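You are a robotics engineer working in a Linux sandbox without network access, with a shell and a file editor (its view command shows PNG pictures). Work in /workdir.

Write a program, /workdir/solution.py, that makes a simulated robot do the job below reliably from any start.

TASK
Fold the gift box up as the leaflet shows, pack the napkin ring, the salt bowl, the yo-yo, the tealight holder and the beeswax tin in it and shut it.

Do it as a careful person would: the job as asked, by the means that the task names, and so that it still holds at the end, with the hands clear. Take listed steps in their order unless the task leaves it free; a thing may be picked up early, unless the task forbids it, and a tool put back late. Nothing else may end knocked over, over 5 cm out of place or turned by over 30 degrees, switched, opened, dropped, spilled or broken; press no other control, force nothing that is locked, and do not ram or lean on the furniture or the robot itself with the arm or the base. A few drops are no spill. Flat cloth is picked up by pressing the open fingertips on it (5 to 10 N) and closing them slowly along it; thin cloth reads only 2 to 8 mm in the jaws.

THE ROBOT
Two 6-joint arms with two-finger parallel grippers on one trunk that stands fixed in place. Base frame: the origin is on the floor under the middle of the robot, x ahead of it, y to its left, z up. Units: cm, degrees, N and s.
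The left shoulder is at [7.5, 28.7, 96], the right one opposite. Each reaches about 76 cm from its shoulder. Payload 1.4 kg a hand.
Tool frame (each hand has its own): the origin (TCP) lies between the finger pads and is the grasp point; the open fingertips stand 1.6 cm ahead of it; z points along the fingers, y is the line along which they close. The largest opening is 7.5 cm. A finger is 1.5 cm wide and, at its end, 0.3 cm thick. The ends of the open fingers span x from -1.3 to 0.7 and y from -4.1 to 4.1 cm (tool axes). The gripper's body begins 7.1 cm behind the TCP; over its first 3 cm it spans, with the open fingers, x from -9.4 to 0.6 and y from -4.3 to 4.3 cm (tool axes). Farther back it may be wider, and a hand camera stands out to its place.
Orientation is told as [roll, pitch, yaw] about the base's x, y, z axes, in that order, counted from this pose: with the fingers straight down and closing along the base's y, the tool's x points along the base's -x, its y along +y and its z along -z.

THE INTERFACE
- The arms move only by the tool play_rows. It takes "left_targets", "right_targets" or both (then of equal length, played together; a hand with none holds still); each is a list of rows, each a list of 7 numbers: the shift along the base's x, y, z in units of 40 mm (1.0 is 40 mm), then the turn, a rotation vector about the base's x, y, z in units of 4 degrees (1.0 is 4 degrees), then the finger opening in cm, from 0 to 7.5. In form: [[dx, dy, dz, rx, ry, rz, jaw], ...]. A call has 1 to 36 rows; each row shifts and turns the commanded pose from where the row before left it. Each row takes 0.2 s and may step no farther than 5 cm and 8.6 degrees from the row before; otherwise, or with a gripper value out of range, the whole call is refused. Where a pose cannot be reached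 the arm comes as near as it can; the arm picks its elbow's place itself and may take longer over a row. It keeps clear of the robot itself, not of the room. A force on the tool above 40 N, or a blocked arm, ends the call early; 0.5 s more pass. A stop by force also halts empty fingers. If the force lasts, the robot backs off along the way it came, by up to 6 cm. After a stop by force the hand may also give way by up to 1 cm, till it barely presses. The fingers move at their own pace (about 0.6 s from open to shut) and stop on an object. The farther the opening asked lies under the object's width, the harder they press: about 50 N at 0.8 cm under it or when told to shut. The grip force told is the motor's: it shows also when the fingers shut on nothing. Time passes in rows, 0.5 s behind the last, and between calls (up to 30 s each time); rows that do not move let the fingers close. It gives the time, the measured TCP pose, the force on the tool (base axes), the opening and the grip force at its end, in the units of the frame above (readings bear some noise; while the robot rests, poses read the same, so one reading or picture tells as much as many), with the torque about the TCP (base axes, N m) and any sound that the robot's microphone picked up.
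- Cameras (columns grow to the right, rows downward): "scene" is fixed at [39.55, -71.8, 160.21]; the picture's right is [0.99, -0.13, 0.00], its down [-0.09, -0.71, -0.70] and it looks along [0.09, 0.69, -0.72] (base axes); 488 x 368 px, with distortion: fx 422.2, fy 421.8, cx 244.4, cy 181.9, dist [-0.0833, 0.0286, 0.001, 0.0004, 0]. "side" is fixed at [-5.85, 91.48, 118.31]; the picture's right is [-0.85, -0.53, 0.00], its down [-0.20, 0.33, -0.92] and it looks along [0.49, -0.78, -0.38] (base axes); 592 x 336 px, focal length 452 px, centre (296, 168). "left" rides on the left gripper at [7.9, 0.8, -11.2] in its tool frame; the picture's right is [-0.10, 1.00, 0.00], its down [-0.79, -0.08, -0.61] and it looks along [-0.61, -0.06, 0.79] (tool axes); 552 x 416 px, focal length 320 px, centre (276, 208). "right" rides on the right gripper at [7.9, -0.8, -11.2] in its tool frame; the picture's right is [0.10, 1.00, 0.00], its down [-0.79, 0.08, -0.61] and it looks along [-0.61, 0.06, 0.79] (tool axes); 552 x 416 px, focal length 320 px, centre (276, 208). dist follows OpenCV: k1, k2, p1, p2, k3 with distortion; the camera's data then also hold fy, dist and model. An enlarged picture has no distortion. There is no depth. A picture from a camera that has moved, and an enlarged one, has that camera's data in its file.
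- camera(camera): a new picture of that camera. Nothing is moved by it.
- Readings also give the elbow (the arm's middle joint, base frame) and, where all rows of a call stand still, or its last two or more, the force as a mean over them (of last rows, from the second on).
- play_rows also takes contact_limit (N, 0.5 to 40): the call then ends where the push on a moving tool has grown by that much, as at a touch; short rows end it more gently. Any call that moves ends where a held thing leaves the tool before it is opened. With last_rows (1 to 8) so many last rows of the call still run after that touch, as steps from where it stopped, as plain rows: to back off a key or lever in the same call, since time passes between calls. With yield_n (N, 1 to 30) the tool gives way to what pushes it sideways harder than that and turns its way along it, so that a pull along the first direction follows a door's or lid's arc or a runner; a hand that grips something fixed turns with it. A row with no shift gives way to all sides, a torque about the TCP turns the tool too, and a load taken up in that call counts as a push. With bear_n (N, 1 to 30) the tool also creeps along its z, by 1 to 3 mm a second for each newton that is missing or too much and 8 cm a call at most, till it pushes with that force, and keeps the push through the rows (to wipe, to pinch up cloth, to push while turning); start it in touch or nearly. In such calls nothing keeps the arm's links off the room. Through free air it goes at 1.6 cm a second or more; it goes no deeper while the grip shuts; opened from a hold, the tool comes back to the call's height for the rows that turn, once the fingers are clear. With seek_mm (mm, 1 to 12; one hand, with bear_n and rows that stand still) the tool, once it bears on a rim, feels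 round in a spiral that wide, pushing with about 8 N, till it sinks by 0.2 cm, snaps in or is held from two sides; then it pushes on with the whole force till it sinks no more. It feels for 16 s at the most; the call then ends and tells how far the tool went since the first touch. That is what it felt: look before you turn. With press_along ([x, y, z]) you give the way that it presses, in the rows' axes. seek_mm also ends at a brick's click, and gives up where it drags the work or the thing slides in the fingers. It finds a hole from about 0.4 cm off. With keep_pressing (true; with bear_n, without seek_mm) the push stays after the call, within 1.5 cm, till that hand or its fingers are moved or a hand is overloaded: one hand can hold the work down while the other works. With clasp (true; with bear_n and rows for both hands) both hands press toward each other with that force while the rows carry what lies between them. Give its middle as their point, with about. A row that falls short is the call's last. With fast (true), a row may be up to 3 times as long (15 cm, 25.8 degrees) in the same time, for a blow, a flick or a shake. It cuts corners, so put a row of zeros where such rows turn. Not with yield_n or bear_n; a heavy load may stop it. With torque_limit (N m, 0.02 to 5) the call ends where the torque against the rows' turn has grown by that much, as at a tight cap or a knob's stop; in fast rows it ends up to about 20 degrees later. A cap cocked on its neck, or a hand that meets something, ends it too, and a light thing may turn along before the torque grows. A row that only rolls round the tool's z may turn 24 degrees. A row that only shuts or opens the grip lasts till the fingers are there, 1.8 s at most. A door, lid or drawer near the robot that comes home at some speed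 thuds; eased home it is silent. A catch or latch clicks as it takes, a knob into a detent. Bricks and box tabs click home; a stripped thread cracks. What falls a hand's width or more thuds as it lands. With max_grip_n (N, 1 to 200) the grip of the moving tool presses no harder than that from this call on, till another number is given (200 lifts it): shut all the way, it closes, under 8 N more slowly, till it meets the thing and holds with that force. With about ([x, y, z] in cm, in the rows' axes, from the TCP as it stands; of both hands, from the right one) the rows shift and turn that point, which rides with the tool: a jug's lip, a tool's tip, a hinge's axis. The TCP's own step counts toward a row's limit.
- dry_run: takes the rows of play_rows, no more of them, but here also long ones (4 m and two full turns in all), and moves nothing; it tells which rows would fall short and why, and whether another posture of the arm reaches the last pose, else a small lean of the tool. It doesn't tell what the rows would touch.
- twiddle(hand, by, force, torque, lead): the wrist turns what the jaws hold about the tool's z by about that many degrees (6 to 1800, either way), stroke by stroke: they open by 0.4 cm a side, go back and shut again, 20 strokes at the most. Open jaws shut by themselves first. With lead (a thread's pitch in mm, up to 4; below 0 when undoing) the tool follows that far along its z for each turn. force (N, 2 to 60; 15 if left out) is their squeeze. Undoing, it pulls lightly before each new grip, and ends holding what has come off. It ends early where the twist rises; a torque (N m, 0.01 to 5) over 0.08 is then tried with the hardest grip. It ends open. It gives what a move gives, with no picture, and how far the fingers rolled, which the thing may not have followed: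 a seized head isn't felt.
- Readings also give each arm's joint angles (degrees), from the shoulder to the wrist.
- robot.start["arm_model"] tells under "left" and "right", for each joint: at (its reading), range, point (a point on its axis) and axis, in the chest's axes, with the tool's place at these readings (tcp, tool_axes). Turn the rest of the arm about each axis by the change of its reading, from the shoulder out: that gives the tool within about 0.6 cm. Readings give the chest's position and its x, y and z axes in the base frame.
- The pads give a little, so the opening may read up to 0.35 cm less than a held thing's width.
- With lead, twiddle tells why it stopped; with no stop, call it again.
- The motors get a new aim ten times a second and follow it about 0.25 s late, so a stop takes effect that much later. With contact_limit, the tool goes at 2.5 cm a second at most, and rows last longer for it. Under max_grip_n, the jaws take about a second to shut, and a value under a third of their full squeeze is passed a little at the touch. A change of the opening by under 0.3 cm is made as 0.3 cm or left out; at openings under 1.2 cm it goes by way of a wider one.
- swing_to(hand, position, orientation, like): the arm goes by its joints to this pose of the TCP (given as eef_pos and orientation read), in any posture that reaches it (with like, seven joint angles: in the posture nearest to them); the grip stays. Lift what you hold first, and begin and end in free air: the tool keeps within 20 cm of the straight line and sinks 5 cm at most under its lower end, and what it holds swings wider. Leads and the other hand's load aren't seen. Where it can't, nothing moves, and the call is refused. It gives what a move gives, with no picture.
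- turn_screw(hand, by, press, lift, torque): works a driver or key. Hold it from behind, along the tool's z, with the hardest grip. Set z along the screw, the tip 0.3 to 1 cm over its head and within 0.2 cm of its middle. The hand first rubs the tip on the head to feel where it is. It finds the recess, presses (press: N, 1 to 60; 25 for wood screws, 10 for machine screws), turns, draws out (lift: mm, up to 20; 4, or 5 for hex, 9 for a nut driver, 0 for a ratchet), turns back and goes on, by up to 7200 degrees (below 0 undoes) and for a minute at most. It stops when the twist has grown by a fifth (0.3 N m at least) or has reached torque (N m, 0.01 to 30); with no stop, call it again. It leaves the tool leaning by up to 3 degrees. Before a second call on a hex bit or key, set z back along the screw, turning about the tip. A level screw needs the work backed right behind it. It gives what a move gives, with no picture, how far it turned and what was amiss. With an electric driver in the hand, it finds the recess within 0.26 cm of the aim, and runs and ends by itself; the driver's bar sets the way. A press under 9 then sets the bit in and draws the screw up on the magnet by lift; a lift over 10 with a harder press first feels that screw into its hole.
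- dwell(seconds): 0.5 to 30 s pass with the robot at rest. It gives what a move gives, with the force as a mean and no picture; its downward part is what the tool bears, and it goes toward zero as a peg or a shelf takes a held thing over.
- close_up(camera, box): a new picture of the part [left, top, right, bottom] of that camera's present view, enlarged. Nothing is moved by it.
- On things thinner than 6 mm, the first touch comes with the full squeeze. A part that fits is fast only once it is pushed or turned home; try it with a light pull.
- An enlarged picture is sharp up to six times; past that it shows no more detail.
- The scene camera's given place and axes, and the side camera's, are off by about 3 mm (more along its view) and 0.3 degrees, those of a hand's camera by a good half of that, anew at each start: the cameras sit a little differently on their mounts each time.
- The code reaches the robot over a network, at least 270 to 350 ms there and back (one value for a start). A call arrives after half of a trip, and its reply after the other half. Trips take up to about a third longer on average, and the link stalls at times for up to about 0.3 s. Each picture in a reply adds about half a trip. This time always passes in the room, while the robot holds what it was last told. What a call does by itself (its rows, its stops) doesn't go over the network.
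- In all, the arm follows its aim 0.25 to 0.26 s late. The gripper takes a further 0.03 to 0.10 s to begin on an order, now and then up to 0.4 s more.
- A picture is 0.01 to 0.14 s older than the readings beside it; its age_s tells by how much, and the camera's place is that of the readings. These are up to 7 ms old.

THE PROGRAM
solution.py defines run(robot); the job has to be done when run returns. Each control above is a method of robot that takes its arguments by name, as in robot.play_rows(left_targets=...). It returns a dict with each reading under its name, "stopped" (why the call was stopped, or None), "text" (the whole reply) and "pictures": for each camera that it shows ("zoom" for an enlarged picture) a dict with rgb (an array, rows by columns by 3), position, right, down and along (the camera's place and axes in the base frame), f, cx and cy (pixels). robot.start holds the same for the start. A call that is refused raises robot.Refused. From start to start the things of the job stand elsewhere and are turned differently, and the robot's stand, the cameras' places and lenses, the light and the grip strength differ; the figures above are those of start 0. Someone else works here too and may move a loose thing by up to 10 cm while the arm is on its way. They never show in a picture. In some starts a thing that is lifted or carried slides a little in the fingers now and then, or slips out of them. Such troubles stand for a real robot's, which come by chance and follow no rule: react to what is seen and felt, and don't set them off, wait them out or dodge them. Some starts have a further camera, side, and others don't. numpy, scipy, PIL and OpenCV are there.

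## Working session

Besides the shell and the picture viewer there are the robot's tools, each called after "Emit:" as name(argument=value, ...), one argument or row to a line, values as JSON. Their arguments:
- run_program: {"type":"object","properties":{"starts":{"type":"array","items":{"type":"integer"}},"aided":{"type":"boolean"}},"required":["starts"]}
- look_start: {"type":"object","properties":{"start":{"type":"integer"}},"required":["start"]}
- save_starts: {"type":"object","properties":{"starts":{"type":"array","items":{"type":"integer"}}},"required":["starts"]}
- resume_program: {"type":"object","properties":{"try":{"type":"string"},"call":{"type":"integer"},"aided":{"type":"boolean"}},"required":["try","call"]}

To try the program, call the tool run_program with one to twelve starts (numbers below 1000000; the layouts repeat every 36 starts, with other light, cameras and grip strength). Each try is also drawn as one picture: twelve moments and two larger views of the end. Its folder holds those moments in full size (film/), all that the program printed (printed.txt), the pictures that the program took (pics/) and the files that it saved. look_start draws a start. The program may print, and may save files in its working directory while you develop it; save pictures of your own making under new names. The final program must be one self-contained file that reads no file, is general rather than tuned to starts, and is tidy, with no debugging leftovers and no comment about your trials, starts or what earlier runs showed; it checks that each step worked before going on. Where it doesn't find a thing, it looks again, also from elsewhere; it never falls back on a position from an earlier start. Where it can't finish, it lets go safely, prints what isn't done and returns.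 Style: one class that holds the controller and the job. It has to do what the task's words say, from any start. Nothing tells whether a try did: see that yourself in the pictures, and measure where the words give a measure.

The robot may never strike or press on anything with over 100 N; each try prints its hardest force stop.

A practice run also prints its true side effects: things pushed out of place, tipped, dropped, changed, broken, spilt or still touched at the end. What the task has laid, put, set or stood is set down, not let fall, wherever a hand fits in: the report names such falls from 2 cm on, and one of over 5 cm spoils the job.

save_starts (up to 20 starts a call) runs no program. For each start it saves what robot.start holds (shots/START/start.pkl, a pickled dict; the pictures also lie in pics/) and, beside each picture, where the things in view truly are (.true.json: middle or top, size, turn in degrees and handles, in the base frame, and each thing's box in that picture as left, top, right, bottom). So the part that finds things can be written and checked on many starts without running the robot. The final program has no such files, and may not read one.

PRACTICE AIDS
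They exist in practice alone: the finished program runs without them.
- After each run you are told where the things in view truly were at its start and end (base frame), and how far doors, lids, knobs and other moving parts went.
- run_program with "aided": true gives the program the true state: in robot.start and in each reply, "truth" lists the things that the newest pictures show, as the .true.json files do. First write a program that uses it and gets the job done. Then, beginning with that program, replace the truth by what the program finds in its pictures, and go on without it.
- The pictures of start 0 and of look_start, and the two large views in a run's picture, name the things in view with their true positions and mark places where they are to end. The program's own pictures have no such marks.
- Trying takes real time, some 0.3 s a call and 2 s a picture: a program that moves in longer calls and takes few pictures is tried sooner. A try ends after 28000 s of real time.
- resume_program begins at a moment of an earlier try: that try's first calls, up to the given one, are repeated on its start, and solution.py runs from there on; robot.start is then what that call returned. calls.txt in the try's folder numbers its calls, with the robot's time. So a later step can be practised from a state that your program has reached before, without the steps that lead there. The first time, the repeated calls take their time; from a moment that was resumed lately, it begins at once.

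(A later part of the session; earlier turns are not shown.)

```bash
cd /workdir; cat src/1_geometry.py src/3_control.py
```

```text
"""Folds the gift box up from its flat blank, packs the five gifts in it and shuts it.

Lengths are in cm, angles in degrees, forces in N; poses are 4 x 4 matrices. The box frame lies
under the middle of the box's floor, with y toward the lid and z up.
"""
import contextlib
import itertools
import re
from types import SimpleNamespace

import cv2
import numpy as np
from scipy import ndimage
from scipy.optimize import least_squares, linear_sum_assignment
from scipy.spatial import cKDTree
from scipy.spatial.transform import Rotation


# ---------------------------------------------------------------------------------- geometry

def sin(deg):
    return np.sin(np.radians(deg))


def cos(deg):
    return np.cos(np.radians(deg))


def atan2(y, x):
    return np.degrees(np.arctan2(y, x))


def norm(v):
    return np.linalg.norm(v, axis=-1)


def unit(v):
    return np.asarray(v, float) / (norm(v)[..., None] + 1e-12)


def spin(axis, deg):
    """Rotation about coordinate axis 0, 1 or 2; deg may be an array."""
    i, j = (axis + 1) % 3, (axis + 2) % 3
    R = np.zeros(np.shape(deg) + (3, 3))
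    R[..., axis, axis] = 1
    R[..., i, i] = R[..., j, j] = cos(deg)
    R[..., j, i] = sin(deg)
    R[..., i, j] = -R[..., j, i]
    return R


def rx(deg):
    return spin(0, deg)


def ry(deg):
    return spin(1, deg)


def rz(deg):
    return spin(2, deg)


def from_vector(deg):
    return Rotation.from_rotvec(np.radians(deg)).as_matrix()


def to_vector(R):
    return np.degrees(Rotation.from_matrix(R).as_rotvec())


def pose(R=np.eye(3), p=(0, 0, 0)):
    M = np.zeros(np.broadcast_shapes(np.shape(R)[:-2], np.shape(p)[:-1]) + (4, 4))
    M[..., :3, :3], M[..., :3, 3], M[..., 3, 3] = R, p, 1
    return M


def inv(M):
    return np.linalg.inv(M)


def apply(M, points):
    return (M[..., :3, :3] @ np.asarray(points, float)[..., None])[..., 0] + M[..., :3, 3]


def nudge(x):
    """The pose given by a shift and a rotation vector."""
    return pose(from_vector(x[3:6]), x[:3])


def offset(M):
    """The shift and the rotation vector of a pose."""
    return np.concatenate([M[..., :3, 3], to_vector(M[..., :3, :3])], -1)


def yaw_of(M):
    return atan2(M[1, 0], M[0, 0])


def axes(z, y):
    """The rotation with this z axis and a y axis as near as can be to the given one."""
    z = unit(z)
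    x = unit(np.cross(y, z))
    return np.stack([x, np.cross(z, x), z], -1)


def pointing(azimuth, dip, roll):
    """Fingers toward the azimuth and dip below level; at roll 0 the hand's camera is on top."""
    return rz(azimuth) @ ry(dip) @ rx(roll) @ axes((1, 0, 0), (0, -1, 0))


def upright(flip, roll=0, pitch=0):
    """Fingers down and closing along x, then pitched about x and rolled about y."""
    return ry(roll) @ rx(pitch) @ axes((0, 0, -1), (flip, 0, 0))


def facing(hand, roll=0):
    """Fingers closing along x and slanting toward the other hand, so that both fit side by side."""
    return upright(SIGN[hand], roll, -30 * SIGN[hand])


def segment_gap(a, b, c, d):
    """Distance between the segments ab and cd."""
    u, v, w = b - a, d - c, a - c
    uu, uv, vv, uw, vw = ((p * q).sum(-1) for p, q in ((u, u), (u, v), (v, v), (u, w), (v, w)))
    s = np.clip((uv * vw - vv * uw) / (uu * vv - uv * uv + 1e-9), 0, 1)
    t = np.clip((uv * s + vw) / (vv + 1e-9), 0, 1)
    s = np.clip((uv * t - uw) / (uu + 1e-9), 0, 1)
    return norm(w + s[..., None] * u - t[..., None] * v)


# ---------------------------------------------------------------------------------- the arms

HANDS = ('left', 'right')
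OTHER = {'left': 'right', 'right': 'left'}
SIGN = {'left': 1, 'right': -1}
SHOULDER = {hand: np.array((5.99, 30 * g, 96)) for hand, g in SIGN.items()}
TABLE = 74.0
TIP = 1.35                                   # where the fingertips touch, ahead of the TCP
FINGERS_DOWN = np.diag([-1.0, 1, -1])
LOWEST = np.array([-148, -88, 22, -88, 2, -118.0])
HIGHEST = np.array([173, 118, 175, 88, 178, 118.0])
STIFFNESS = np.array([80, 80, 80, 10, 10, 10.0])                 # N m per radian
FRICTION_LAG = np.array([0.17, 0.36, 0.27, 0.21, 0.24, 0.24])    # how far each joint trails
MOUNT = {hand: pose(axes((-0.61, -0.06 * g, 0.791), (-0.787, -0.077 * g, -0.612)),
                    (7.9, 0.8 * g, -11.25)) for hand, g in SIGN.items()}
# Calibration of one arm: 6 joint offsets, 4 sags under gravity, shoulder pose, camera mount.
USUAL_ERROR = np.r_[np.zeros(6), 0.06, 0.05, 0.45, 1.0, 0, 0, -0.2, 0, -1.3, 0, np.zeros(6)]
ERROR_SPREAD = np.r_[0.6, 1, 1, 2.5, 1.5, 3, 0.04, 0.1, 0.3, 0.4, 1, 0.5, 0.5, 0.2, 0.6, 0.2,
                     0.17, 0.17, 0.22, 0.17, 0.17, 0.17]
# Capsules round an arm: link, the two ends, radius. The last four are the fingers' edges.
CAPSULES = [(1, (0, 0, 0), (0, 0.4, 28.2), 7.4), (2, (0, 0, 6.6), (25.9, 0, 7.5), 3.7),
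            (3, (-1, 0, 2), (7.3, 0, 7), 3.2), (3, (0.9, -1.1, 0.5), (0.9, 1.1, 0.5), 4.0),
            (6, (-4.5, 0, -16.8), (-4.5, 0, -13), 2.6), (6, (-1.2, 0, -13.8), (9.5, 0, -11.2), 0.6),
            (6, (-0.5, -4.8, -9), (-0.5, 4.8, -9), 0.5), (6, (-9, -4.6, -8.6), (-9, 4.6, -8.6), 0.3)]
CAPSULES += [(6, (0, 0, 1), (x, 2.3 * g, -5.8), 0.2) for g in (1, -1) for x in (0.6, -9)]
BASE_PLATE = np.array([list(itertools.product((x, x + 5), (y, y + 6), (79, 87)))
                       for x in (2, 7, 12) for y in range(-42, 42, 6)])
CAPSULE_LINK, CAPSULE_A, CAPSULE_B, RADIUS = map(np.array, zip(*CAPSULES))


def links(hand, q):
    """Poses of the six links and of the tool at the joint angles q."""
    g = SIGN[hand]
    q = np.moveaxis(np.asarray(q, float), -1, 0)
    chain = [pose(rz(-g * q[0]), SHOULDER[hand])]
    for R, p in ((ry(q[1]), (2, 0, 0)), (ry(q[2] - 90), (0, 0, 26.4)), (ry(q[3]), (24.5, 0, 6)),
                 (rz(g * (q[4] - 90)), (7.4, 0, 0)), (rx(-g * q[5]), (0, 0, 0)),
                 (ry(90), (16.62, 0, -4.4))):
        chain.append(chain[-1] @ pose(R, p))
    return np.stack(chain, -3)


def tool(hand, q):
    return links(hand, q)[..., 6, :, :]


def joint_axes(hand, chain):
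    g = SIGN[hand]
    local = np.array([(0, 0, -g), (0, 1, 0), (0, 1, 0), (0, 1, 0), (0, 0, g), (-g, 0, 0)], float)
    return (chain[..., :6, :3, :3] @ local[..., None])[..., 0]


def joints(hand, M):
    """Joint angles for a tool pose, and their least margin to a limit (below 0: out of reach)."""
    g = SIGN[hand]
    upper, fore = 26.4, np.hypot(24.5, 6)
    x, y, z = np.moveaxis(apply(M, (-4.4, 0, -16.62)) - SHOULDER[hand], -1, 0)
    turn = atan2(y, x)
    R = rz(-turn) @ M[..., :3, :3] @ ry(-90)
    swing = np.degrees(np.arcsin(np.clip(R[..., 1, 0], -1, 1)))
    dip = (atan2(-R[..., 2, 0], R[..., 0, 0]) + 90) % 360 - 90
    R = rz(-swing) @ ry(-dip) @ R
    out, up = np.hypot(x, y) - 2 - 7.4 * cos(dip), z + 7.4 * sin(dip)
    reach = np.hypot(out, up)
    bend = np.degrees(np.arccos(np.clip((reach**2 - upper**2 - fore**2) / (2 * upper * fore), -1, 1)))
    lift = atan2(out, up) - atan2(fore * sin(bend), upper + fore * cos(bend))
    elbow = bend + atan2(6, 24.5)
    q = np.stack([-g * turn, lift, elbow, dip - lift - elbow + 90, 90 + g * swing,
                  -g * atan2(R[..., 2, 1], R[..., 1, 1])], -1)
    beyond = np.maximum(reach - upper - fore, 0)
    return q, np.minimum(q - LOWEST, HIGHEST - q).min(-1) - 8 * beyond


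def bearing(hand, q, at, push):
    """The angles to command for the soft joints to stay at q while the point at pushes."""
    chain = links(hand, q)
    levers = np.cross(joint_axes(hand, chain), at[..., None, :] - chain[..., :6, :3, 3]) / 100
    return q + np.degrees((levers @ push[..., None])[..., 0] / STIFFNESS)


def true_tool(hand, q, error):
    """Where the tool really is when the motors read q, given the arm's calibration."""
    chain = links(hand, q)
    weights = np.array([1.3, 0.85, 0.5, 0.4, 0.8]) * 0.0981
    middles = apply(chain[..., 1:6, :, :], [(0, 0, 13), (12, 0, 5), (6, 0, 5), (0, 0, 0), (6, 0, 0)])
    turn = joint_axes(hand, chain)
    bent = q + error[:6]
    for j in range(1, 5):
        lever = ((middles - chain[..., j, None, :3, 3]) * weights[:, None])[..., j - 1:, :].sum(-2)
        bent[..., j] += error[5 + j] * np.cross(lever, turn[..., j, :])[..., 2]
    return pose(p=SHOULDER[hand]) @ nudge(error[10:16]) @ pose(p=-SHOULDER[hand]) @ tool(hand, bent)


def true_camera(hand, q, error):
    return true_tool(hand, q, error) @ MOUNT[hand] @ nudge(error[16:])


def capsules(hand, q, width):
    """The two ends of each of the arm's capsules."""
    chain = links(hand, q)[..., CAPSULE_LINK, :, :]
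    spread = np.outer([0] * 8 + [1, 1, -1, -1], (0, width / 2, 0))
    return apply(chain, CAPSULE_A + spread), apply(chain, CAPSULE_B + spread)


def body_gap(hand, a, b):
    """Clearance of an arm's capsules from the robot's body, and of its wrist from the shoulder's axis."""
    points = np.linspace(a[..., 2:, :], b[..., 2:, :], 9)
    beyond = np.stack([points[..., 0] - 16.3, abs(points[..., 2] - 82.85) - 3.45], -1)
    plate = (norm(np.maximum(beyond, 0)) + np.minimum(beyond.max(-1), 0)).min(0) - RADIUS[2:]
    mast = segment_gap(a, b, np.array((1.8, 0, 86)), np.array((1.8, 0, 150))) - RADIUS - 2
    pedestal = segment_gap(a, b, SHOULDER[hand] - (0, 0, 10), SHOULDER[hand]) - RADIUS - 5.7
    upper = segment_gap(a, b, a[..., :1, :], b[..., :1, :]) - RADIUS - 4.8
    overhead = norm((a - SHOULDER[hand])[..., 3:4, :2]) - 6
    return np.concatenate([plate, mast[..., 1:], pedestal[..., 2:], upper[..., 3:], overhead], -1).min(-1)


def hand_gap(hand, M, width, points):
    """Clearance of the fingers, the gripper's body and its camera from a cloud of points."""
    local = (points - M[..., None, :3, 3]) @ M[..., :3, :3]
    x, y, z = np.moveaxis(local, -1, 0)
    back, out = TIP - z, abs(y) - width / 2
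    finger = np.max([-out, 0.96 * (out - 0.3 - 0.27 * back), x - 0.6,
                     -0.77 * (x + 0.6 + 0.84 * back), -back, back - 8.7], 0)
    body = np.max([x - 0.6, -9.4 - x, abs(y) - 5.3, z + 7.1, -10.2 - z], 0)
    camera = norm(local - MOUNT[hand][:3, 3]) - 2
    return np.min([finger, body, camera], 0).min(-1)


# ----------------------------------------------------------------------------------- the box

THICKNESS = 0.3
WALL = 4.88
STANDING = 55                                # a side that has come up this far can be handled
FLANK = {-1: 'left', 1: 'right'}
END = {-1: 'front', 1: 'back'}


def cut_panels():
    """For each panel: its parent, its hinge (a point, the axis, the way it folds), its outline."""
    def mirrored(*half):
        return list(half) + [(-x, y) for x, y in half[::-1]]

    panels = {
        'floor': (None, None, mirrored((9.15, -9.65), (9.15, 9.65))),
        'front': ('floor', (0, -9.65, 0, -1), mirrored((9.25, -14.57), (9.25, -9.65))),
        'top': ('front', (0, -14.57, 0, -1), mirrored((8.86, -15.24), (8.86, -14.57))),
        'inner': ('top', (0, -15.24, 0, -1), mirrored((8.58, -19.83), (8.86, -15.24))),
        'back': ('floor', (0, 9.65, 0, 1), mirrored((9.14, 9.65), (9.14, 14.55))),
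        'lid': ('back', (0, 14.55, 0, 1), mirrored((8.74, 14.55), (8.74, 32.9))),
        'flap': ('lid', (0, 32.9, 0, 1), mirrored((8.22, 32.9), (7.04, 36.97)))}
    for g, flank in FLANK.items():
        for name, parent, hinge, outline in (
                ('side', 'floor', (9.15 * g, 0, 1, -g),
                 [(9.15, -9.33), (14.03, -9.33), (14.03, 9.33), (9.15, 9.33)]),
                ('front ear', f'{flank} side', (0, -9.33, 0, -1),
                 [(9.46, -9.33), (9.46, -15.21), (12.83, -15.21), (13.84, -13.19), (13.84, -9.33)]),
                ('back ear', f'{flank} side', (0, 9.33, 0, 1),
                 [(13.84, 9.33), (13.84, 13.02), (12.84, 15.04), (9.45, 15.04), (9.45, 9.33)]),
                ('wing', 'lid', (8.7 * g, 0, 1, -g),
                 [(8.74, 15.18), (9.97, 15.64), (11.19, 16.83), (12.79, 19.66), (12.79, 30.66),
                  (8.74, 32.24)]),
                ('tab', 'inner', (0, 0, 0, 1),
                 [(3.3, -19.83), (3.5, -20.12), (6.5, -20.12), (6.7, -19.83)])):
            panels[f'{flank} {name}'] = (parent, hinge, [(g * x, y) for x, y in outline])
    return panels


def sample_panels():
    """Rows of (panel, x, y, ...) for the panels' corners, their edges (with direction), their faces."""
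    corners, edges, faces = [], [], []
    for k, (_, _, outline) in enumerate(PANELS.values()):
        outline = np.array(outline, np.float32)
        corners += [(k, x, y, z) for x, y in outline for z in (0, THICKNESS)]
        for a, b in zip(outline, np.roll(outline, -1, 0)):
            count = int(norm(b - a) / 0.45)
            edges += [(k, *(a + (i + 0.5) / count * (b - a)), 0, *unit(b - a), 0) for i in range(count)]
        spans = [np.linspace(lo, hi, int((hi - lo) / 1.5) + 2)
                 for lo, hi in zip(outline.min(0), outline.max(0))]
        faces += [(k, x, y, THICKNESS / 2) for x, y in itertools.product(*spans)
                  if cv2.pointPolygonTest(outline, (float(x), float(y)), True) > -0.5]
    return [(np.array(rows)[:, 0].astype(int), np.array(rows)[:, 1:]) for rows in (corners, edges, faces)]


PANELS = cut_panels()
TRAY = {name: 90 for name in PANELS if name.endswith(('side', 'ear', 'front', 'top', 'inner'))}
INDEX = {name: k for k, name in enumerate(PANELS)}
(CORNER_PANEL, CORNERS), (EDGE_PANEL, EDGES), (FACE_PANEL, FACES) = sample_panels()


def panel_poses(folds):
    """For each panel, the pose that takes it from the flat blank to its folded place."""
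    poses = [np.eye(4)]
    for name, (parent, (x, y, axis, way), _) in list(PANELS.items())[1:]:
        R, pivot = spin(axis, way * folds.get(name, 0)), np.array((x, y, THICKNESS / 2))
        poses.append(poses[INDEX[parent]] @ pose(R, pivot - R @ pivot))
    return np.array(poses)


def on_table(x, y, yaw=0):
    return pose(rz(yaw), (x, y, TABLE))


def station(x, y, yaw, tilt=0):
    """The pose of the tray when it rests on its front edge, with that edge's middle at x, y."""
    return on_table(x, y, yaw) @ pose(rx(tilt)) @ pose(p=(0, 9.8, 0))


def box_points(box, folds):
    return apply(box @ panel_poses(folds)[FACE_PANEL], FACES)


# --------------------------------------------------------------------------------- the gifts

def turned(*profile):
    return np.array([(r * cos(a), r * sin(a), z) for r, z in profile for a in range(0, 360, 20)])


# For each gift, in the order of packing: its width, the hull of what shows against the table, its
# looks and how much they vary. Looks are the logs of red over green, of green over blue and of
# green, all taken against the table's colour, and the area covered.
GIFTS = {
    'napkin ring': dict(width=4.5, hull=turned((2.1, 0), (2.3, 1.2), (2.1, 2.4)),
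                        looks=(0.38, 0.35, -0.13, 23), vary=(0.09, 0.08, 0.2, 9)),
    'tealight holder': dict(width=5.4, square=True,
                            hull=np.array(list(itertools.product((-2.7, 2.7), (-2.7, 2.7), (0, 2.4)))),
                            looks=(0.04, 0.13, 0.55, 41), vary=(0.05, 0.1, 0.18, 6)),
    'salt bowl': dict(width=5.25, hull=turned((1.9, 0), (2.55, 1.2), (2.65, 2.3)),
< truncated lines 359-377 >
... on the fingertip, and which
    finger: -1, 1, or 0 for midway), width (the opening) and squeeze (how far under it the jaws are
    sent); and its pace: speed (cm a row), turn (degrees a row) and rows (the least number).
    """

    def __init__(self, robot):
        self.robot = robot
        self.reply = robot.start
        self.frame = np.eye(4)
        self.error = {hand: USUAL_ERROR.copy() for hand in HANDS}
        self.command = {hand: self.reading(hand) for hand in HANDS}
        self.aim, self.sent, self.posture = {}, {}, {}
        self.heading = {hand: np.zeros(6) for hand in HANDS}
        self.heard = []
        for hand in HANDS:
            self.adopt(hand)
        self.colours = {}
        self.box = None
        self.folds = {}
        self.gifts = {}
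        self.packed = set()
        self.carrier = None
        self.tray_held = False
        self.bare = self.edge = None
        self.backdrop = np.array(list(itertools.product([52], range(-24, 57, 3), range(74, 105, 3))))

    # -------------------------------------------------------------------------------- moving

    def reading(self, hand):
        turn = Rotation.from_euler('xyz', self.reply[hand + '_orientation'], degrees=True)
        return pose(turn.as_matrix() @ FINGERS_DOWN, self.reply[hand + '_eef_pos'])

    def angles(self, hand):
        return joints(hand, self.reading(hand))[0]

    def opening(self, hand):
        return float(np.clip(self.reply[hand + '_gripper_width'], 0, 7.5))

    def place_of(self, hand):
        return true_tool(hand, self.angles(hand), self.error[hand])

    def adopt(self, hand):
        """Takes where the hand is as where it is meant to be; a grip is kept."""
        width = self.opening(hand)
        squeeze = 1.3 * (self.reply[hand + '_gripper_force'] > 4)
        self.aim[hand] = dict(pose=self.place_of(hand), width=width, squeeze=squeeze, tip=(0, 0), push=np.zeros(3))
        self.posture[hand] = self.angles(hand)
        self.sent[hand] = (self.reading(hand), max(width - squeeze, 0))

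    def motor_angles(self, hand, wanted):
        """What the motors have to read for the tool truly to be at the wanted pose."""
        asked = wanted
        for _ in range(3):
            got = true_tool(hand, joints(hand, asked)[0], self.error[hand])
            asked = pose(wanted[..., :3, :3] @ inv(got[..., :3, :3]) @ asked[..., :3, :3],
                         (asked + wanted - got)[..., :3, 3])
        return joints(hand, asked)

    @staticmethod
    def tip_point(tip, width):
        return np.array((tip[0], tip[1] * width / 2, TIP))

    def resolve(self, aim, key):
        """The aim that a key leads to from the given one."""
        new = {**aim, **{name: key[name] for name in ('width', 'squeeze', 'tip') if name in key}}
        turn = self.frame[:3, :3]
        R = turn @ key['R'] if 'R' in key else aim['pose'][:3, :3]
        at = apply(aim['pose'], self.tip_point(new['tip'], aim['width'])) + turn @ key.get('by', (0, 0, 0))
        if 'at' in key:
            at = apply(self.frame, key['at'])
        new['pose'] = pose(R, at - R @ self.tip_point(new['tip'], new['width']))
        if 'push' in key:
            new['push'] = turn @ key['push']
        return new

    @staticmethod
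    def rows_needed(start, end, key):
        step = offset(inv(start['pose']) @ end['pose'])
        return int(np.ceil(max(norm(step[:3]) / key.get('speed', 2), norm(step[3:]) / key.get('turn', 6),
                               norm(end['push'] - start['push']) / 3, key.get('rows', 1)) - 1e-6))

    def target(self, hand, start, end, share):
        """The pose and opening to command this far between two aims.

        The soft joints are led by what the push will bend them and by what friction holds back.
        """
        def mix(a, b):
            return a + share * (b - a)

        tips = [self.tip_point(end['tip'], aim['width']) for aim in (start, end)]
        R = start['pose'][:3, :3]
        R = R @ from_vector(share * to_vector(R.T @ end['pose'][:3, :3]))
        at = mix(apply(start['pose'], tips[0]), apply(end['pose'], tips[1]))
        q, margin = self.motor_angles(hand, pose(R, at - R @ mix(*tips)))
        if margin < -15:
            raise RuntimeError(f"the {hand} hand can't reach")
        q = np.clip(bearing(hand, q, at, mix(start['push'], end['push'])), LOWEST, HIGHEST)
        self.heading[hand] = np.clip(self.heading[hand] + (q - self.posture[hand]) / 0.08, -1, 1)
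        self.posture[hand] = q
        jaw = float(np.clip(mix(start['width'], end['width']) - end['squeeze'], 0, 7.5))
        if abs(jaw - self.sent[hand][1]) < 0.299 and 0 < jaw < 7.5:
            jaw = self.sent[hand][1]
        self.sent[hand] = (tool(hand, q + FRICTION_LAG * self.heading[hand]), jaw)
        return self.sent[hand]

    def row(self, hand, goal, jaw):
        """The row that takes the commanded pose to the goal, rounded as the robot rounds it."""
        now = self.command[hand]
        shift, turn = goal[:3, 3] - now[:3, 3], to_vector(goal[:3, :3] @ now[:3, :3].T)
        shift = np.round(shift * 4.9 / max(norm(shift), 4.9), 2)
        turn = np.round(turn * 8.4 / max(norm(turn), 8.4), 1)
        self.command[hand] = pose(from_vector(turn) @ now[:3, :3], now[:3, 3] + shift)
        return np.r_[shift / 4, turn / 4, jaw].tolist()

    def send(self, targets, **limits):
        """Makes one call; tells why it was stopped or fell short, if it did."""
        rows = {hand + '_targets': [self.row(hand, *t) for t in targets[hand]] for hand in targets}
        self.reply = self.robot.play_rows(**rows, **limits)
        self.heard += re.findall(r'\w+', str(self.reply.get('heard') or ''))
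        trouble = self.reply['stopped']
        for hand in HANDS:
            if self.reply['stopped'] or f'{hand} hand out of reach' in self.reply['text']:
                short = offset(inv(self.command[hand]) @ self.reading(hand))
                self.command[hand] = self.reading(hand)
                if norm(short[:3]) > 2.5 or norm(short[3:]) > 10:
                    trouble = trouble or f'the {hand} hand falls short'
        return trouble

    def play(self, targets, **limits):
        """Plays the targets, call by call. Card slipping from the jaws is no reason to stop."""
        done, count = 0, len(next(iter(targets.values())))
        while done < count:
            stopped = self.send({hand: targets[hand][done:done + 36] for hand in targets}, **limits)
            if not stopped:
                done += 36
                continue
            if 'left the tool' not in stopped:
                raise RuntimeError(stopped.split(';')[0])
            row = re.search(r'row (\d+)', stopped)
            done += max(int(row[1]) - 1, 1) if row else 1
            for idle in set(HANDS) - set(targets):
                self.send({idle: [self.sent[idle]]})

    def move_both(self, paths, hold=0, **limits):
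        """Moves the hands through their lists of keys in step, then holds for so many rows."""
        targets = {hand: [] for hand in paths}
        try:
            for keys in itertools.zip_longest(*paths.values(), fillvalue={}):
                ends = {hand: self.resolve(self.aim[hand], key) for hand, key in zip(paths, keys)}
                count = max(self.rows_needed(self.aim[h], ends[h], key) for h, key in zip(paths, keys))
                for hand, i in itertools.product(paths, range(1, count + 1)):
                    targets[hand].append(self.target(hand, self.aim[hand], ends[hand], i / count))
                self.aim.update(ends)
            self.play({hand: rows + rows[-1:] * hold for hand, rows in targets.items()}, **limits)
        except (RuntimeError, self.robot.Refused):
            for hand in HANDS:
                self.adopt(hand)
            raise

    def move(self, hand, *keys, **options):
        self.move_both({hand: keys}, **options)

    def wait(self, seconds):
        self.reply = self.robot.dwell(seconds=seconds)

    def touch_down(self, hand, at, force):
        """Sets the tip down gently from above, then bears on it."""
        self.move(hand, Key(at=np.add(at, (0, 0, 1))), Key(by=(0, 0, -1.2), speed=0.4),
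                  Key(at=at, push=(0, 0, -force)))

    def let_go(self, hand):
        """Eases off, opens a little and withdraws upward."""
        up = self.frame[2, :3]
        width = self.opening(hand)
        self.tray_held &= hand == 'left'
        self.move(hand, Key(push=(0, 0, 0)), Key(by=0.3 * up),
                  Key(tip=(0, 0), width=min(width + 3, 7.5), squeeze=0, rows=3), Key(by=7 * up))

    def free_hands(self):
        """Sets down whatever is held, lets go of it and withdraws."""
        for hand in HANDS:
            with contextlib.suppress(RuntimeError, self.robot.Refused):
                if self.aim[hand]['squeeze'] and self.carrier == hand:
                    self.frame = np.eye(4)
                    height = self.place_of(hand)[2, 3] - TABLE - TIP
                    self.move(hand, Key(by=(0, 0, 0.5 - height), speed=0.4), contact_limit=6)
                elif hand == 'right' and self.tray_held:
                    self.bring_tray(*self.last_station(), 0)
            with contextlib.suppress(RuntimeError, self.robot.Refused):
                q = joints(hand, self.place_of(hand))[0]
                if self.clearance(hand, q[None], self.opening(hand), self.obstacles())[0, 1:3].min() < 2:
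                    self.let_go(hand)
        self.carrier = None

    def obstacles(self):
        """A cloud of points on all that stands on the table."""
        rim = np.array([(3 * cos(a), 3 * sin(a), 2.5) for a in range(0, 360, 45)] + [(0, 0, 2.5)])
        clouds = [self.backdrop] + [apply(place, rim) for place in self.gifts.values()]
        return np.vstack(clouds if self.box is None else clouds + [box_points(self.box, self.folds)])

    def clearance(self, hand, q, width, points):
        """For each posture, its gaps to the robot's body, the table, the points and the other arm."""
        a, b = capsules(hand, q, width)
        other = OTHER[hand]
        c, d = capsules(other, joints(other, self.aim[other]['pose'])[0], self.opening(other))
        arms = segment_gap(a[:, :, None], b[:, :, None], c, d) - RADIUS[:, None] - RADIUS
        thin = points[::4]
        wrist = segment_gap(a[:, 1:6, None], b[:, 1:6, None], thin, thin) - RADIUS[1:6, None]
        things = np.minimum(wrist.min((1, 2)), hand_gap(hand, tool(hand, q), width, points))
        table = (np.minimum(a, b)[..., 2] - RADIUS).min(1) - TABLE
        return np.stack([body_gap(hand, a, b), table, things, arms.min((1, 2))], 1)

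    def plan(self, hand, start, goal, width):
        """A list of postures that leads clear of everything from the start to the goal."""
        points = self.obstacles()
        ends = self.clearance(hand, np.array([start, goal]), width, points)
        needed = np.minimum(ends.min(0) - 0.3, (2.5, 5.5, 2, 3.5))

        def line(a, b, step):
            return np.linspace(a, b, int(abs(b - a).max() / step) + 2)

        def free(a, b):
            return all((self.clearance(hand, line(a, b, step), width, points) >= needed).all()
                       for step in (15, 2.5))

        def nearest(tree, q):
            return min(tree, key=lambda branch: norm(branch[-1] - q))

        random = np.random.default_rng(0)
        trees, way = ([[start]], [[goal]]), [start, goal] if free(start, goal) else None
        for i in range(0 if way else 2500):
            guess = (start + goal) / 2 + random.normal(size=6) * min(10 + i, 50)
            guess = np.clip(guess, LOWEST + 9, HIGHEST - 9)
            branch = nearest(trees[i % 2], guess)
            guess = branch[-1] + (guess - branch[-1]) * 20 / max(abs(guess - branch[-1]).max(), 20)
            if free(branch[-1], guess):
                trees[i % 2].append(branch + [guess])
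                meeting = nearest(trees[1 - i % 2], guess)
                if free(meeting[-1], guess):
                    way = (branch + [guess] + meeting[::-1])[::-1 if i % 2 else 1]
                    break
        if not way:
            raise RuntimeError(f'the {hand} arm finds no free way')
        postures = []
        while len(way) > 1:
            j = next(j for j in range(len(way) - 1, 0, -1) if j == 1 or free(way[0], way[j]))
            postures += list(line(way[0], way[j], 6)[1:])
            way = way[j:]
        return postures

    def travel(self, hand, key):
        """Takes the hand through free air to a key."""
        aim, goal = self.aim[hand], self.resolve(self.aim[hand], key)
        end, margin = joints(hand, goal['pose'])
        if margin < -4:
            raise RuntimeError(f"the {hand} hand can't reach")
        way = self.plan(hand, joints(hand, aim['pose'])[0], end, aim['width'])
        keys = [Key(R=M[:3, :3], at=apply(M, (0, 0, TIP)), tip=(0, 0), speed=4.5, turn=8.3)
                for M in inv(self.frame) @ tool(hand, np.array(way))]
        self.move(hand, *keys[:-1], Key(keys[-1], rows=3), key)
        asked = self.sent[hand][0]
        astray = offset(inv(asked) @ self.reading(hand))
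        if norm(astray[:3]) > 0.9 or norm(astray[3:]) > 2:
            turn = Rotation.from_matrix(asked[:3, :3] @ FINGERS_DOWN).as_euler('xyz', degrees=True)
            self.reply = self.robot.swing_to(hand=hand, position=asked[:3, 3].tolist(),
                                             orientation=turn.tolist(),
                                             like=np.insert(self.posture[hand], 2, 0).tolist())
            self.command[hand] = asked

    def take_posture(self, hand, q, **jaws):
        M = inv(self.frame) @ tool(hand, q)
        self.travel(hand, Key(R=M[:3, :3], at=apply(M, (0, 0, TIP)), tip=(0, 0), **jaws))

    def park(self, hand):
        """Takes the arm out of the other one's way."""
        rest = np.array((-35.0, 5, 90, 65, 90, 0))
        if abs(joints(hand, self.aim[hand]['pose'])[0] - rest).max() > 10:
            self.take_posture(hand, rest)

    def ease(self, hand, keys):
        """How much room the arm has at the tightest of these keys; the fingers may touch things."""
        aims = list(itertools.accumulate(keys, self.resolve, initial=self.aim[hand]))[1:]
        poses = np.array([aim['pose'] for aim in aims])
        q, margin = joints(hand, poses)
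        if margin.min() < -5:
            return margin.min() / 4
        a, b = capsules(hand, q, aims[0]['width'])
        points = self.obstacles()[::2]
        things = segment_gap(a[:, 1:6, None], b[:, 1:6, None], points, points) - RADIUS[1:6, None]
        table = np.minimum(a, b)[:, :6, 2] - RADIUS[:6] - TABLE
        q, margin = self.motor_angles(hand, poses)
        q = np.r_[q, bearing(hand, q, poses[:, :3, 3], np.array([aim['push'] for aim in aims]))]
        body = body_gap(hand, *capsules(hand, q, aims[0]['width']))
        return min(margin.min() / 4, body.min() - 0.7, things.min(), table.min())
```

```bash
cd /workdir; cat src/6_tray.py
```

```text
    # --------------------------------------------------------------------------- folding the tray

    def depth(self):
        """How far from the robot the table is free."""
        return self.backdrop[abs(self.backdrop[:, 1] - 17) < 28, 0].min()

    def bench(self, g):
        """Where both hands can work on a side: before the leaflet, with that side on the table."""
        x = max(np.clip(self.depth() - 21, 35, 39), self.edge + (10.7 if g < 0 else 5.5))
        return on_table(x, np.interp(x, (39, 43), (7.5, 1)) if g > 0 else np.interp(x, (42, 48), (7.5, -1)))

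    def last_station(self):
        """Where the box is packed and shut."""
        return max(43, self.edge + 11.5), -9, 15

    def bench_for_strokes(self, g):
        x, yaw = (min(self.bench(g)[0, 3], 38), 0) if g > 0 else (37.5, 8)
        return on_table(max(x, self.edge + 8 - 2 * g), 14, yaw)

    def drawn_nearer(self):
        return self.box @ pose(p=(min(max(40, self.edge + 8.5) - self.box[0, 3], 0) / self.box[0, 0], 0, 0))

    def workspace(self):
        """Points on all of the table that the box, and the hand before its front wall, will pass over."""
        stops = [self.box, self.drawn_nearer(), self.bench_for_strokes(1), self.bench(1), self.bench(-1)]
        points = [box_points(a @ nudge(t * offset(inv(a) @ b)), {})
                  for a, b in zip(stops, stops[1:]) for t in np.linspace(0, 1, 5)]
        points += [box_points(station(*place), TRAY) for place in ((43, -9, 36), self.last_station())]
        points.append(apply(self.bench(-1), list(itertools.product(range(-9, 2), range(-32, -19), [0]))))
        return np.vstack(points)

    def draw_nearer(self):
        """Pulls the flat blank toward the robot with two fingertips behind its far edge."""
        goal = self.drawn_nearer()
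        shift = (inv(self.box) @ goal)[:3, 3]

        def keys(dip, along):
            return [Key(R=pointing(0, dip, 180), at=(15.8, along, 5), tip=(0.6, 0), width=7.5, squeeze=0),
                    Key(by=(0, 0, -3.8)), Key(by=(0, 0, -1.4), speed=0.3), Key(push=(0, 0, -2)),
                    Key(by=shift - (1.8, 0, 0), speed=0.6)]

        self.frame = self.box
        hand, *way = max(itertools.product(HANDS, range(45, 81, 5), (6, 4, 8)),
                         key=lambda w: min(self.ease(w[0], keys(*w[1:])), 3) + w[1] / 50 - abs(w[2] - 6) / 4)
        self.park(OTHER[hand])
        self.travel(hand, keys(*way)[0])
        self.move(hand, *keys(*way), Key(by=(0.5, 0, 2), push=(0, 0, 0)), Key(by=(0, 0, 4)))
        self.box = goal

    def side_hinge(self, g):
        """The frame on a side's crease, with x toward the box's middle."""
        return self.box @ pose(rz(90 + 90 * g), (9.15 * g, 0, 0))

    def stroke_keys(self, g, flip, along, roll):
        """The keys above a side's crease, on the floor beside it, and rolled over."""
        angle = self.folds[f'{FLANK[g]} side']
        inside = min(2.6, 7.1 - WALL * cos(angle))
        return [Key(R=upright(flip, -3), at=(inside, along, 3.5 + WALL * sin(angle)), tip=(0, flip),
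                    width=7.5, squeeze=0),
                Key(R=upright(flip, -4), at=(inside, along, THICKNESS), push=(0, 0, -18)),
                Key(R=upright(flip, roll), by=(-1, 0, 0), width=5), Key(by=(0, 0, 6), width=7.5, push=(0, 0, 0))]

    def plan_stroke(self, g):
        """The best way to lift a side by its edge: hand, flip, place along the crease and roll; or None."""
        self.frame = self.side_hinge(g)
        rolls = (30, 38, 46) if self.folds[f'{FLANK[g]} side'] > 6 else (30,)
        ways = []
        for hand, flip, along, roll in itertools.product(HANDS, (1, -1), (0, -3, 3, -6, 6), rolls):
            ease = self.ease(hand, self.stroke_keys(g, flip, along, roll))
            if ease > 0.3 and apply(self.frame, (2.3, along, 0))[0] > self.edge + 1.5:
                ways.append((min(ease, 3) - abs(along) / 10 + roll / 10, hand, flip, along, roll))
        return max(ways)[1:] if ways else None

    def stroke(self, g, hand, flip, along, roll, grip):
        """Holds the floor down with one finger and lifts the side's edge with the other one's pad."""
        above, beside, _, away = self.stroke_keys(g, flip, along, roll)
        span = beside['at'][0] + WALL * cos(self.folds[f'{FLANK[g]} side'])
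        self.park(OTHER[hand])
        self.frame = self.side_hinge(g)
        self.travel(hand, above)
        self.touch_down(hand, beside['at'], 12 + grip / 2)
        self.move(hand, Key(R=beside['R']), Key(width=span - 0.3, squeeze=6, rows=2), hold=2, max_grip_n=grip)
        width = self.opening(hand)
        self.move(hand, Key(R=upright(flip), width=width),
                  Key(R=upright(flip, roll), by=(-1, 0, 0), width=width - 1.6, push=(0, 0, -grip - 2), turn=5), hold=20)
        self.move(hand, Key(tip=(0, 0), width=7.5, squeeze=0, push=(0, 0, 0)), away)
        self.look_at_side(hand, g)

    def look_at_side(self, hand, g):
        self.move(hand, Key(width=0, squeeze=0, tip=(0, 0)))
        ears = [f'{FLANK[g]} {end} ear' for end in END.values()]
        self.look(hand, {f'{FLANK[g]} side': (0, 95)}, ('floor', 'front', *ears), (-0.2 * g, -0.3, -1))

    def slide_box(self, goal):
        """Takes the box by a standing side and slides it to the goal."""
        shift = goal @ inv(self.box)

        def merit(g, hand, flip, along, roll, pitch):
            keys = [Key(R=M[:3, :3] @ upright(flip, roll, pitch), at=apply(M, (-1, along, z)), tip=(0, 0), width=7)
                    for M in (self.side_hinge(g), shift @ self.side_hinge(g)) for z in (1.5, 7.5)]
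            ease = self.ease(hand, keys)
            return min(ease, 4, 5 * ease) - abs(pitch) / 50 - abs(along + 4 * g) / 20 - abs(roll + 8) / 9

        self.frame = np.eye(4)
        angles = {g: self.folds[f'{flank} side'] for g, flank in FLANK.items()}
        standing = [g for g in angles if angles[g] >= min(max(angles.values()), STANDING)]
        places = (0, 3, -3) if any(name.endswith('ear') for name in self.folds) else (0, 4, -4, 7, -7)
        g, hand, flip, along, roll, pitch = max(
            itertools.product(standing, HANDS, (1, -1), places, (-8, 0), (0, -20, 20)), key=lambda way: merit(*way))
        R, at = upright(flip, roll, pitch), ry(roll) @ (0, along, 1.5)
        self.park(OTHER[hand])
        self.frame = self.side_hinge(g)
        self.travel(hand, Key(R=R, at=at + (-1, 0, 6), tip=(0, 0), width=7, squeeze=0))
        self.move(hand, Key(by=(0, 0, -6)), Key(at=at, width=0, rows=5), hold=6, max_grip_n=30)
        self.box, self.frame = goal, shift @ self.frame
        self.move(hand, Key(R=R, at=at + (0, 0, 0.1), speed=1, turn=2.5), Key(at=at, rows=2),
                  Key(by=(-1, 0, 0), width=7, rows=8), Key(by=(0, 0, 6.5)))
        self.look_at_side(hand, g)

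    def raise_sides(self):
        """Lifts both sides stroke by stroke, bringing the blank to where the arm can do it."""
        sides = {g: f'{flank} side' for g, flank in FLANK.items()}
        grips = itertools.cycle((14, 18, 11))
        for g, side in sides.items():
            if side in self.folds:
                self.look_at_side('left', g)
            self.folds.setdefault(side, 0)
        for _ in range(30):
            angles = {g: self.folds[side] for g, side in sides.items()}
            low = sorted((g for g in sides if angles[g] < STANDING), key=lambda g: -g - angles[g])
            if not low:
                return
            g, way = next(((g, way) for g in low if (way := self.plan_stroke(g))), (low[0], None))
            cramped = cKDTree(self.backdrop).query(box_points(self.box, self.folds))[0].min() < 3.5
            if way and not (cramped and len(low) == 1):
                self.stroke(g, *way, next(grips) if angles[g] < 12 else 11)
            elif max(angles.values()) > 38:
                self.slide_box(self.bench_for_strokes(g))
            else:
                self.draw_nearer()
                self.look('left')
        raise RuntimeError("the sides don't stay up")

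    def to_bench(self, g):
        for _ in range(2):
            if norm(offset(inv(self.bench(g)) @ self.box) / (1.5, 3, 1, 1, 1, 6)) > 1:
                self.slide_box(self.bench(g))

    def crease_side(self, g):
        """Holds the floor down and bends a side far over, so that it springs back to upright."""
        side = f'{FLANK[g]} side'

        def key(angle):
            x, _, z = ry(angle) @ (-WALL, 0, 0) + ry(max(angle, 90)) @ (1.6, 0, -0.2)
            return Key(at=(g * (9.15 - x), -3.5, z + THICKNESS / 2),
                       push=np.clip((angle - 55) / 9, 0, 8) * np.array((-g * sin(angle), 0, cos(angle))))

        if self.folds[side] < STANDING:
            self.raise_sides()
        self.to_bench(g)
        start = key(self.folds[side])['at']
        self.park('left')
        self.travel('right', Key(R=facing('right', -5 * (g > 0)), at=np.add(start, (1.2 * g, 0, 4)), tip=(0.6, -g),
                                 width=4, squeeze=0))
        self.travel('left', Key(R=facing('left'), at=(0, 9, 8), tip=(0.6, 0), width=7, squeeze=0))
        self.touch_down('left', (0, 9, THICKNESS), 16)
        self.move('right', Key(by=(0, 0, -4)), *map(key, np.linspace(self.folds[side], 160, 24)), hold=28)
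        self.move('right', *[Key(key(angle), push=(0, 0, 0)) for angle in range(140, 70, -10)], Key(by=(0, 0, 5)))
        self.let_go('left')
        self.folds[side] = 88
        self.park('right')
        self.look('left', {side: (0, 105)}, toward=(0.4 * g, 0, -1))
        if self.folds[side] < 80:
            raise RuntimeError(f'the {side} sinks back')

    def check_grip(self, hand, name):
        if not 0.05 < self.opening(hand) < 0.7:
            raise RuntimeError(f'the {name} is not in the jaws')

    def hold_side(self, hand, g, along):
        """Grips a side, leaning it out a little, and holds the box down by it."""
        self.travel(hand, Key(R=facing(hand, 6 * g), at=(9.6 * g, along, 7.5), tip=(0.6, 0), width=4, squeeze=0))
        self.move(hand, Key(at=(9.25 * g, along, 1)), Key(width=0, rows=3), hold=4, max_grip_n=40)
        self.check_grip(hand, f'{FLANK[g]} side')
        self.move(hand, Key(push=(0, 0, -14)))

    def fold_ear(self, g, e):
        """Swings an ear in and well past the square, while the other hand holds its side."""
        hand = 'left' if e > 0 else 'right'
        ear = f'{FLANK[g]} {END[e]} ear'

        def key(angle, z=2.5):
            return Key(at=(g * (9.15 - 3.6 * sin(angle)), e * (9.33 + 3.6 * cos(angle)), z))

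        first = self.folds.get(ear, 0) - 50
        self.to_bench(g)
        self.park(OTHER[hand])
        self.travel(hand, Key(key(first, 7.5), R=facing(hand), tip=(-0.6, 0), width=0, squeeze=0))
        self.hold_side(OTHER[hand], g, -6.5 * e)
        self.move(hand, *map(key, np.linspace(first, 150, 20)), hold=25)
        self.move(hand, *map(key, (125, 100, 80, 60, 45)), key(45, 7.5))
        self.let_go(OTHER[hand])
        self.folds[ear] = 90
        self.park(OTHER[hand])
        self.look(hand)

    @staticmethod
    def front_key(y, z, roll, width, push=(0, 0, 0), **more):
        """The jaws astride the front wall; y and z place the inner finger, from the wall's foot."""
        return Key(R=rz(90) @ upright(1, roll), at=(0, y - 9.65, z), tip=(0, 1), width=width, push=push,
                   speed=0.8, **more)

    def raise_front(self):
        """Tips the box to get the fingers under the front wall, and stands that wall up.

        The inner finger leads its far end. A wall that is curled already is caught by the outer one.
        """
        key = self.front_key
        self.to_bench(-1)
        self.park('left')
        self.travel('right', key(-13, 7, -45, 0, squeeze=0))
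        self.hold_side('left', -1, 3)
        self.move('right', key(-12.5, 2, -55, 0), key(-12, 1.2, -55, 0))
        self.move('left', Key(push=(0, 0, -1)), Key(R=rx(-14) @ facing('left'), at=(-9.15, 3.4, 2.8), speed=0.3))
        self.move('right', key(-6.8, 1.2, -55, 0), key(-6.3, 3.3, -55, 0))
        self.move('left', Key(R=facing('left', 1), at=(-9.15, 3, 1), speed=0.3), Key(push=(0, 0, -18)))
        if self.folds['top'] < 25:
            self.move('right', key(-6.2, 6.1, -52, 0), key(-4.4, 7.6, -46, 0), key(-1.9, 8.5, -38, 2),
                      key(1.2, 8.6, -28, 5, (0, 3, 0)), key(3, 7.6, -20, 6, (0, 3, -3)))
        else:
            self.move('right', key(-6.2, 6.1, -52, 0), key(-1.9, 8.6, -54, 7.2), key(1.4, 8.6, -54, 7.2, (0, 2, 0)),
                      key(2.6, 7.9, -50, 5.8, (0, 3, 0)), key(3.3, 7, -43, 4.7, (0, 4, -1)),
                      key(3.7, 5.4, -24, 4.2, (0, 3, -5)))

    def roll_front(self):
        """Rolls the wall's inner half down over the ears and squeezes the two halves together.

        The finger draws that half inward, so that the outer of the two top creases bends first.
        The jaws close on a rising slant, because the tabs ride up on the floor on their way.
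        """
        key = self.front_key
        self.move('right', key(4.1, 5.3, -15, 6, (0, 2, -6)), Key(rows=8), key(4.1, 3.5, -8, 5.6, (0, 2, -6)), Key(rows=25))
        self.move('right', key(3.4, 2, 0, 4, (0, 0, -6)), key(2.9, 1.1, 5, 3.5, (0, 0, -4)))
        for grip, y, z, roll, width in ((15, 2.3, 1, 6, 2.9), (30, 1.4, 1, 4, 1.8), (50, 1.1, 1.1, 1, 1.3), (50, 1, 1.2, -4, 1.2)):
            if self.opening('right') > 1.15:
                self.move('right', key(y, z, roll, width, (0, 0, -2), squeeze=4, rows=5), hold=10, max_grip_n=grip)
        if not 0.6 < self.opening('right') < 1.6:
            raise RuntimeError("the front wall doesn't roll over")

    def sink_tabs(self, grip):
        """Slides the jaws down the squeezed wall, which draws the tabs into their slots."""
        self.move('right', Key(tip=(0, 0), push=(0, 0, 0), width=1.3, squeeze=0, rows=4))
        self.grip_front(2.6)
        self.move('right', Key(push=(0, 0, -5), rows=4), max_grip_n=grip)
        self.move('right', Key(push=(0, 0, -1.4 * grip)), Key(at=(0, -9.3, 0.8), speed=0.1), Key(push=(0, 0, -3)),
                  max_grip_n=grip)

    def grip_front(self, z):
        self.move('right', Key(R=rz(90) @ upright(1), at=(0, -9.3, z), push=(0, 0, 0)),
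                  Key(width=0.9, squeeze=0.9, rows=3), hold=4, max_grip_n=50)
        if not 0.6 < self.opening('right') < 1.3:
            raise RuntimeError('the front wall is not in the jaws')

    def above_front(self):
        self.travel('right', Key(self.front_key(0.35, 8, 0, 4, squeeze=0), tip=(0, 0)))

    def fold_front(self):
        """Rolls the front wall over the ears and presses it down until its tabs click into the floor."""
        self.look_at_front()
        if self.folds['front'] < 75:
            self.heard.clear()
            self.raise_front()
            self.folds.update(front=52, top=52, inner=60)
            self.roll_front()
        else:
            self.above_front()
        for grip in (14, 17, 19, 17):
            self.sink_tabs(grip)
            if self.heard.count('click') >= 2:
                break
        self.folds.update(TRAY)
        self.move('right', Key(width=1.25, squeeze=0, rows=3), Key(width=3, rows=6))
        self.free_hands()
        self.park('left')
        self.travel('right', Key(R=upright(-1), at=(0, -9.3, 8), tip=(0, 0), width=7.5, squeeze=0))
        self.touch_down('right', (0, -9.3, 5.2), 26)
        self.move('right', Key(rows=15))
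        self.let_go('right')
        self.look_at_front()
        if self.heard.count('click') < 2 or self.folds['front'] < 75:
            raise RuntimeError("the front wall's tabs have not clicked home")

    def look_at_front(self):
        """Tells whether the front wall lies flat, has sprung back part of the way, or stands."""
        self.park('left')
        shapes = (0, 0, 0), (25, 0, 0), (52, 10, 10), (52, 52, 20), (52, 52, 60), (90, 90, 90)
        self.look_among('right', [dict(zip(('front', 'top', 'inner'), shape)) for shape in shapes])

    def fold_back(self):
        """Stands the tray on its back wall for a while, which bends that wall up."""
        hinge = np.array((0, 9.65, THICKNESS / 2))
        way = [Key(R=upright(1, 0, 20 - tilt), at=hinge + rx(-tilt) @ ((-9.15, 1, 2) - hinge), tip=(0, 0),
                   push=np.array((0, 0.2, -1)) * np.interp(tilt, (0, 60, 90), (0, 2, 12)), turn=3)
               for tilt in np.linspace(0, 93, 17)]
        above = Key(way[0], at=(-9.15, 1, 8), width=4, squeeze=0)
        self.park('left')
        self.bring_tray(*self.best_station([above, *way], self.bench(-1)[0, 3] + np.array((1, 3)),
                                           (-3, -4.5, -1.5, -6), (5, 8, 11), [0]))
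        self.let_go('right')
        self.park('right')
        self.look('left')
        self.travel('left', above)
        self.move('left', Key(way[0], speed=1), Key(width=0, rows=3), hold=4, max_grip_n=50)
        self.check_grip('left', 'left side')
        self.move('left', *way)
        self.wait(8)
        self.move('left', *way[::-1])
        self.let_go('left')
        self.folds['back'] = 33
        self.look('left', {'back': (0, 60)}, of=('floor', 'lid'), toward=(0.3, 0, -1))
        if self.folds['back'] < 18:
            raise RuntimeError('the back wall sinks back')
```

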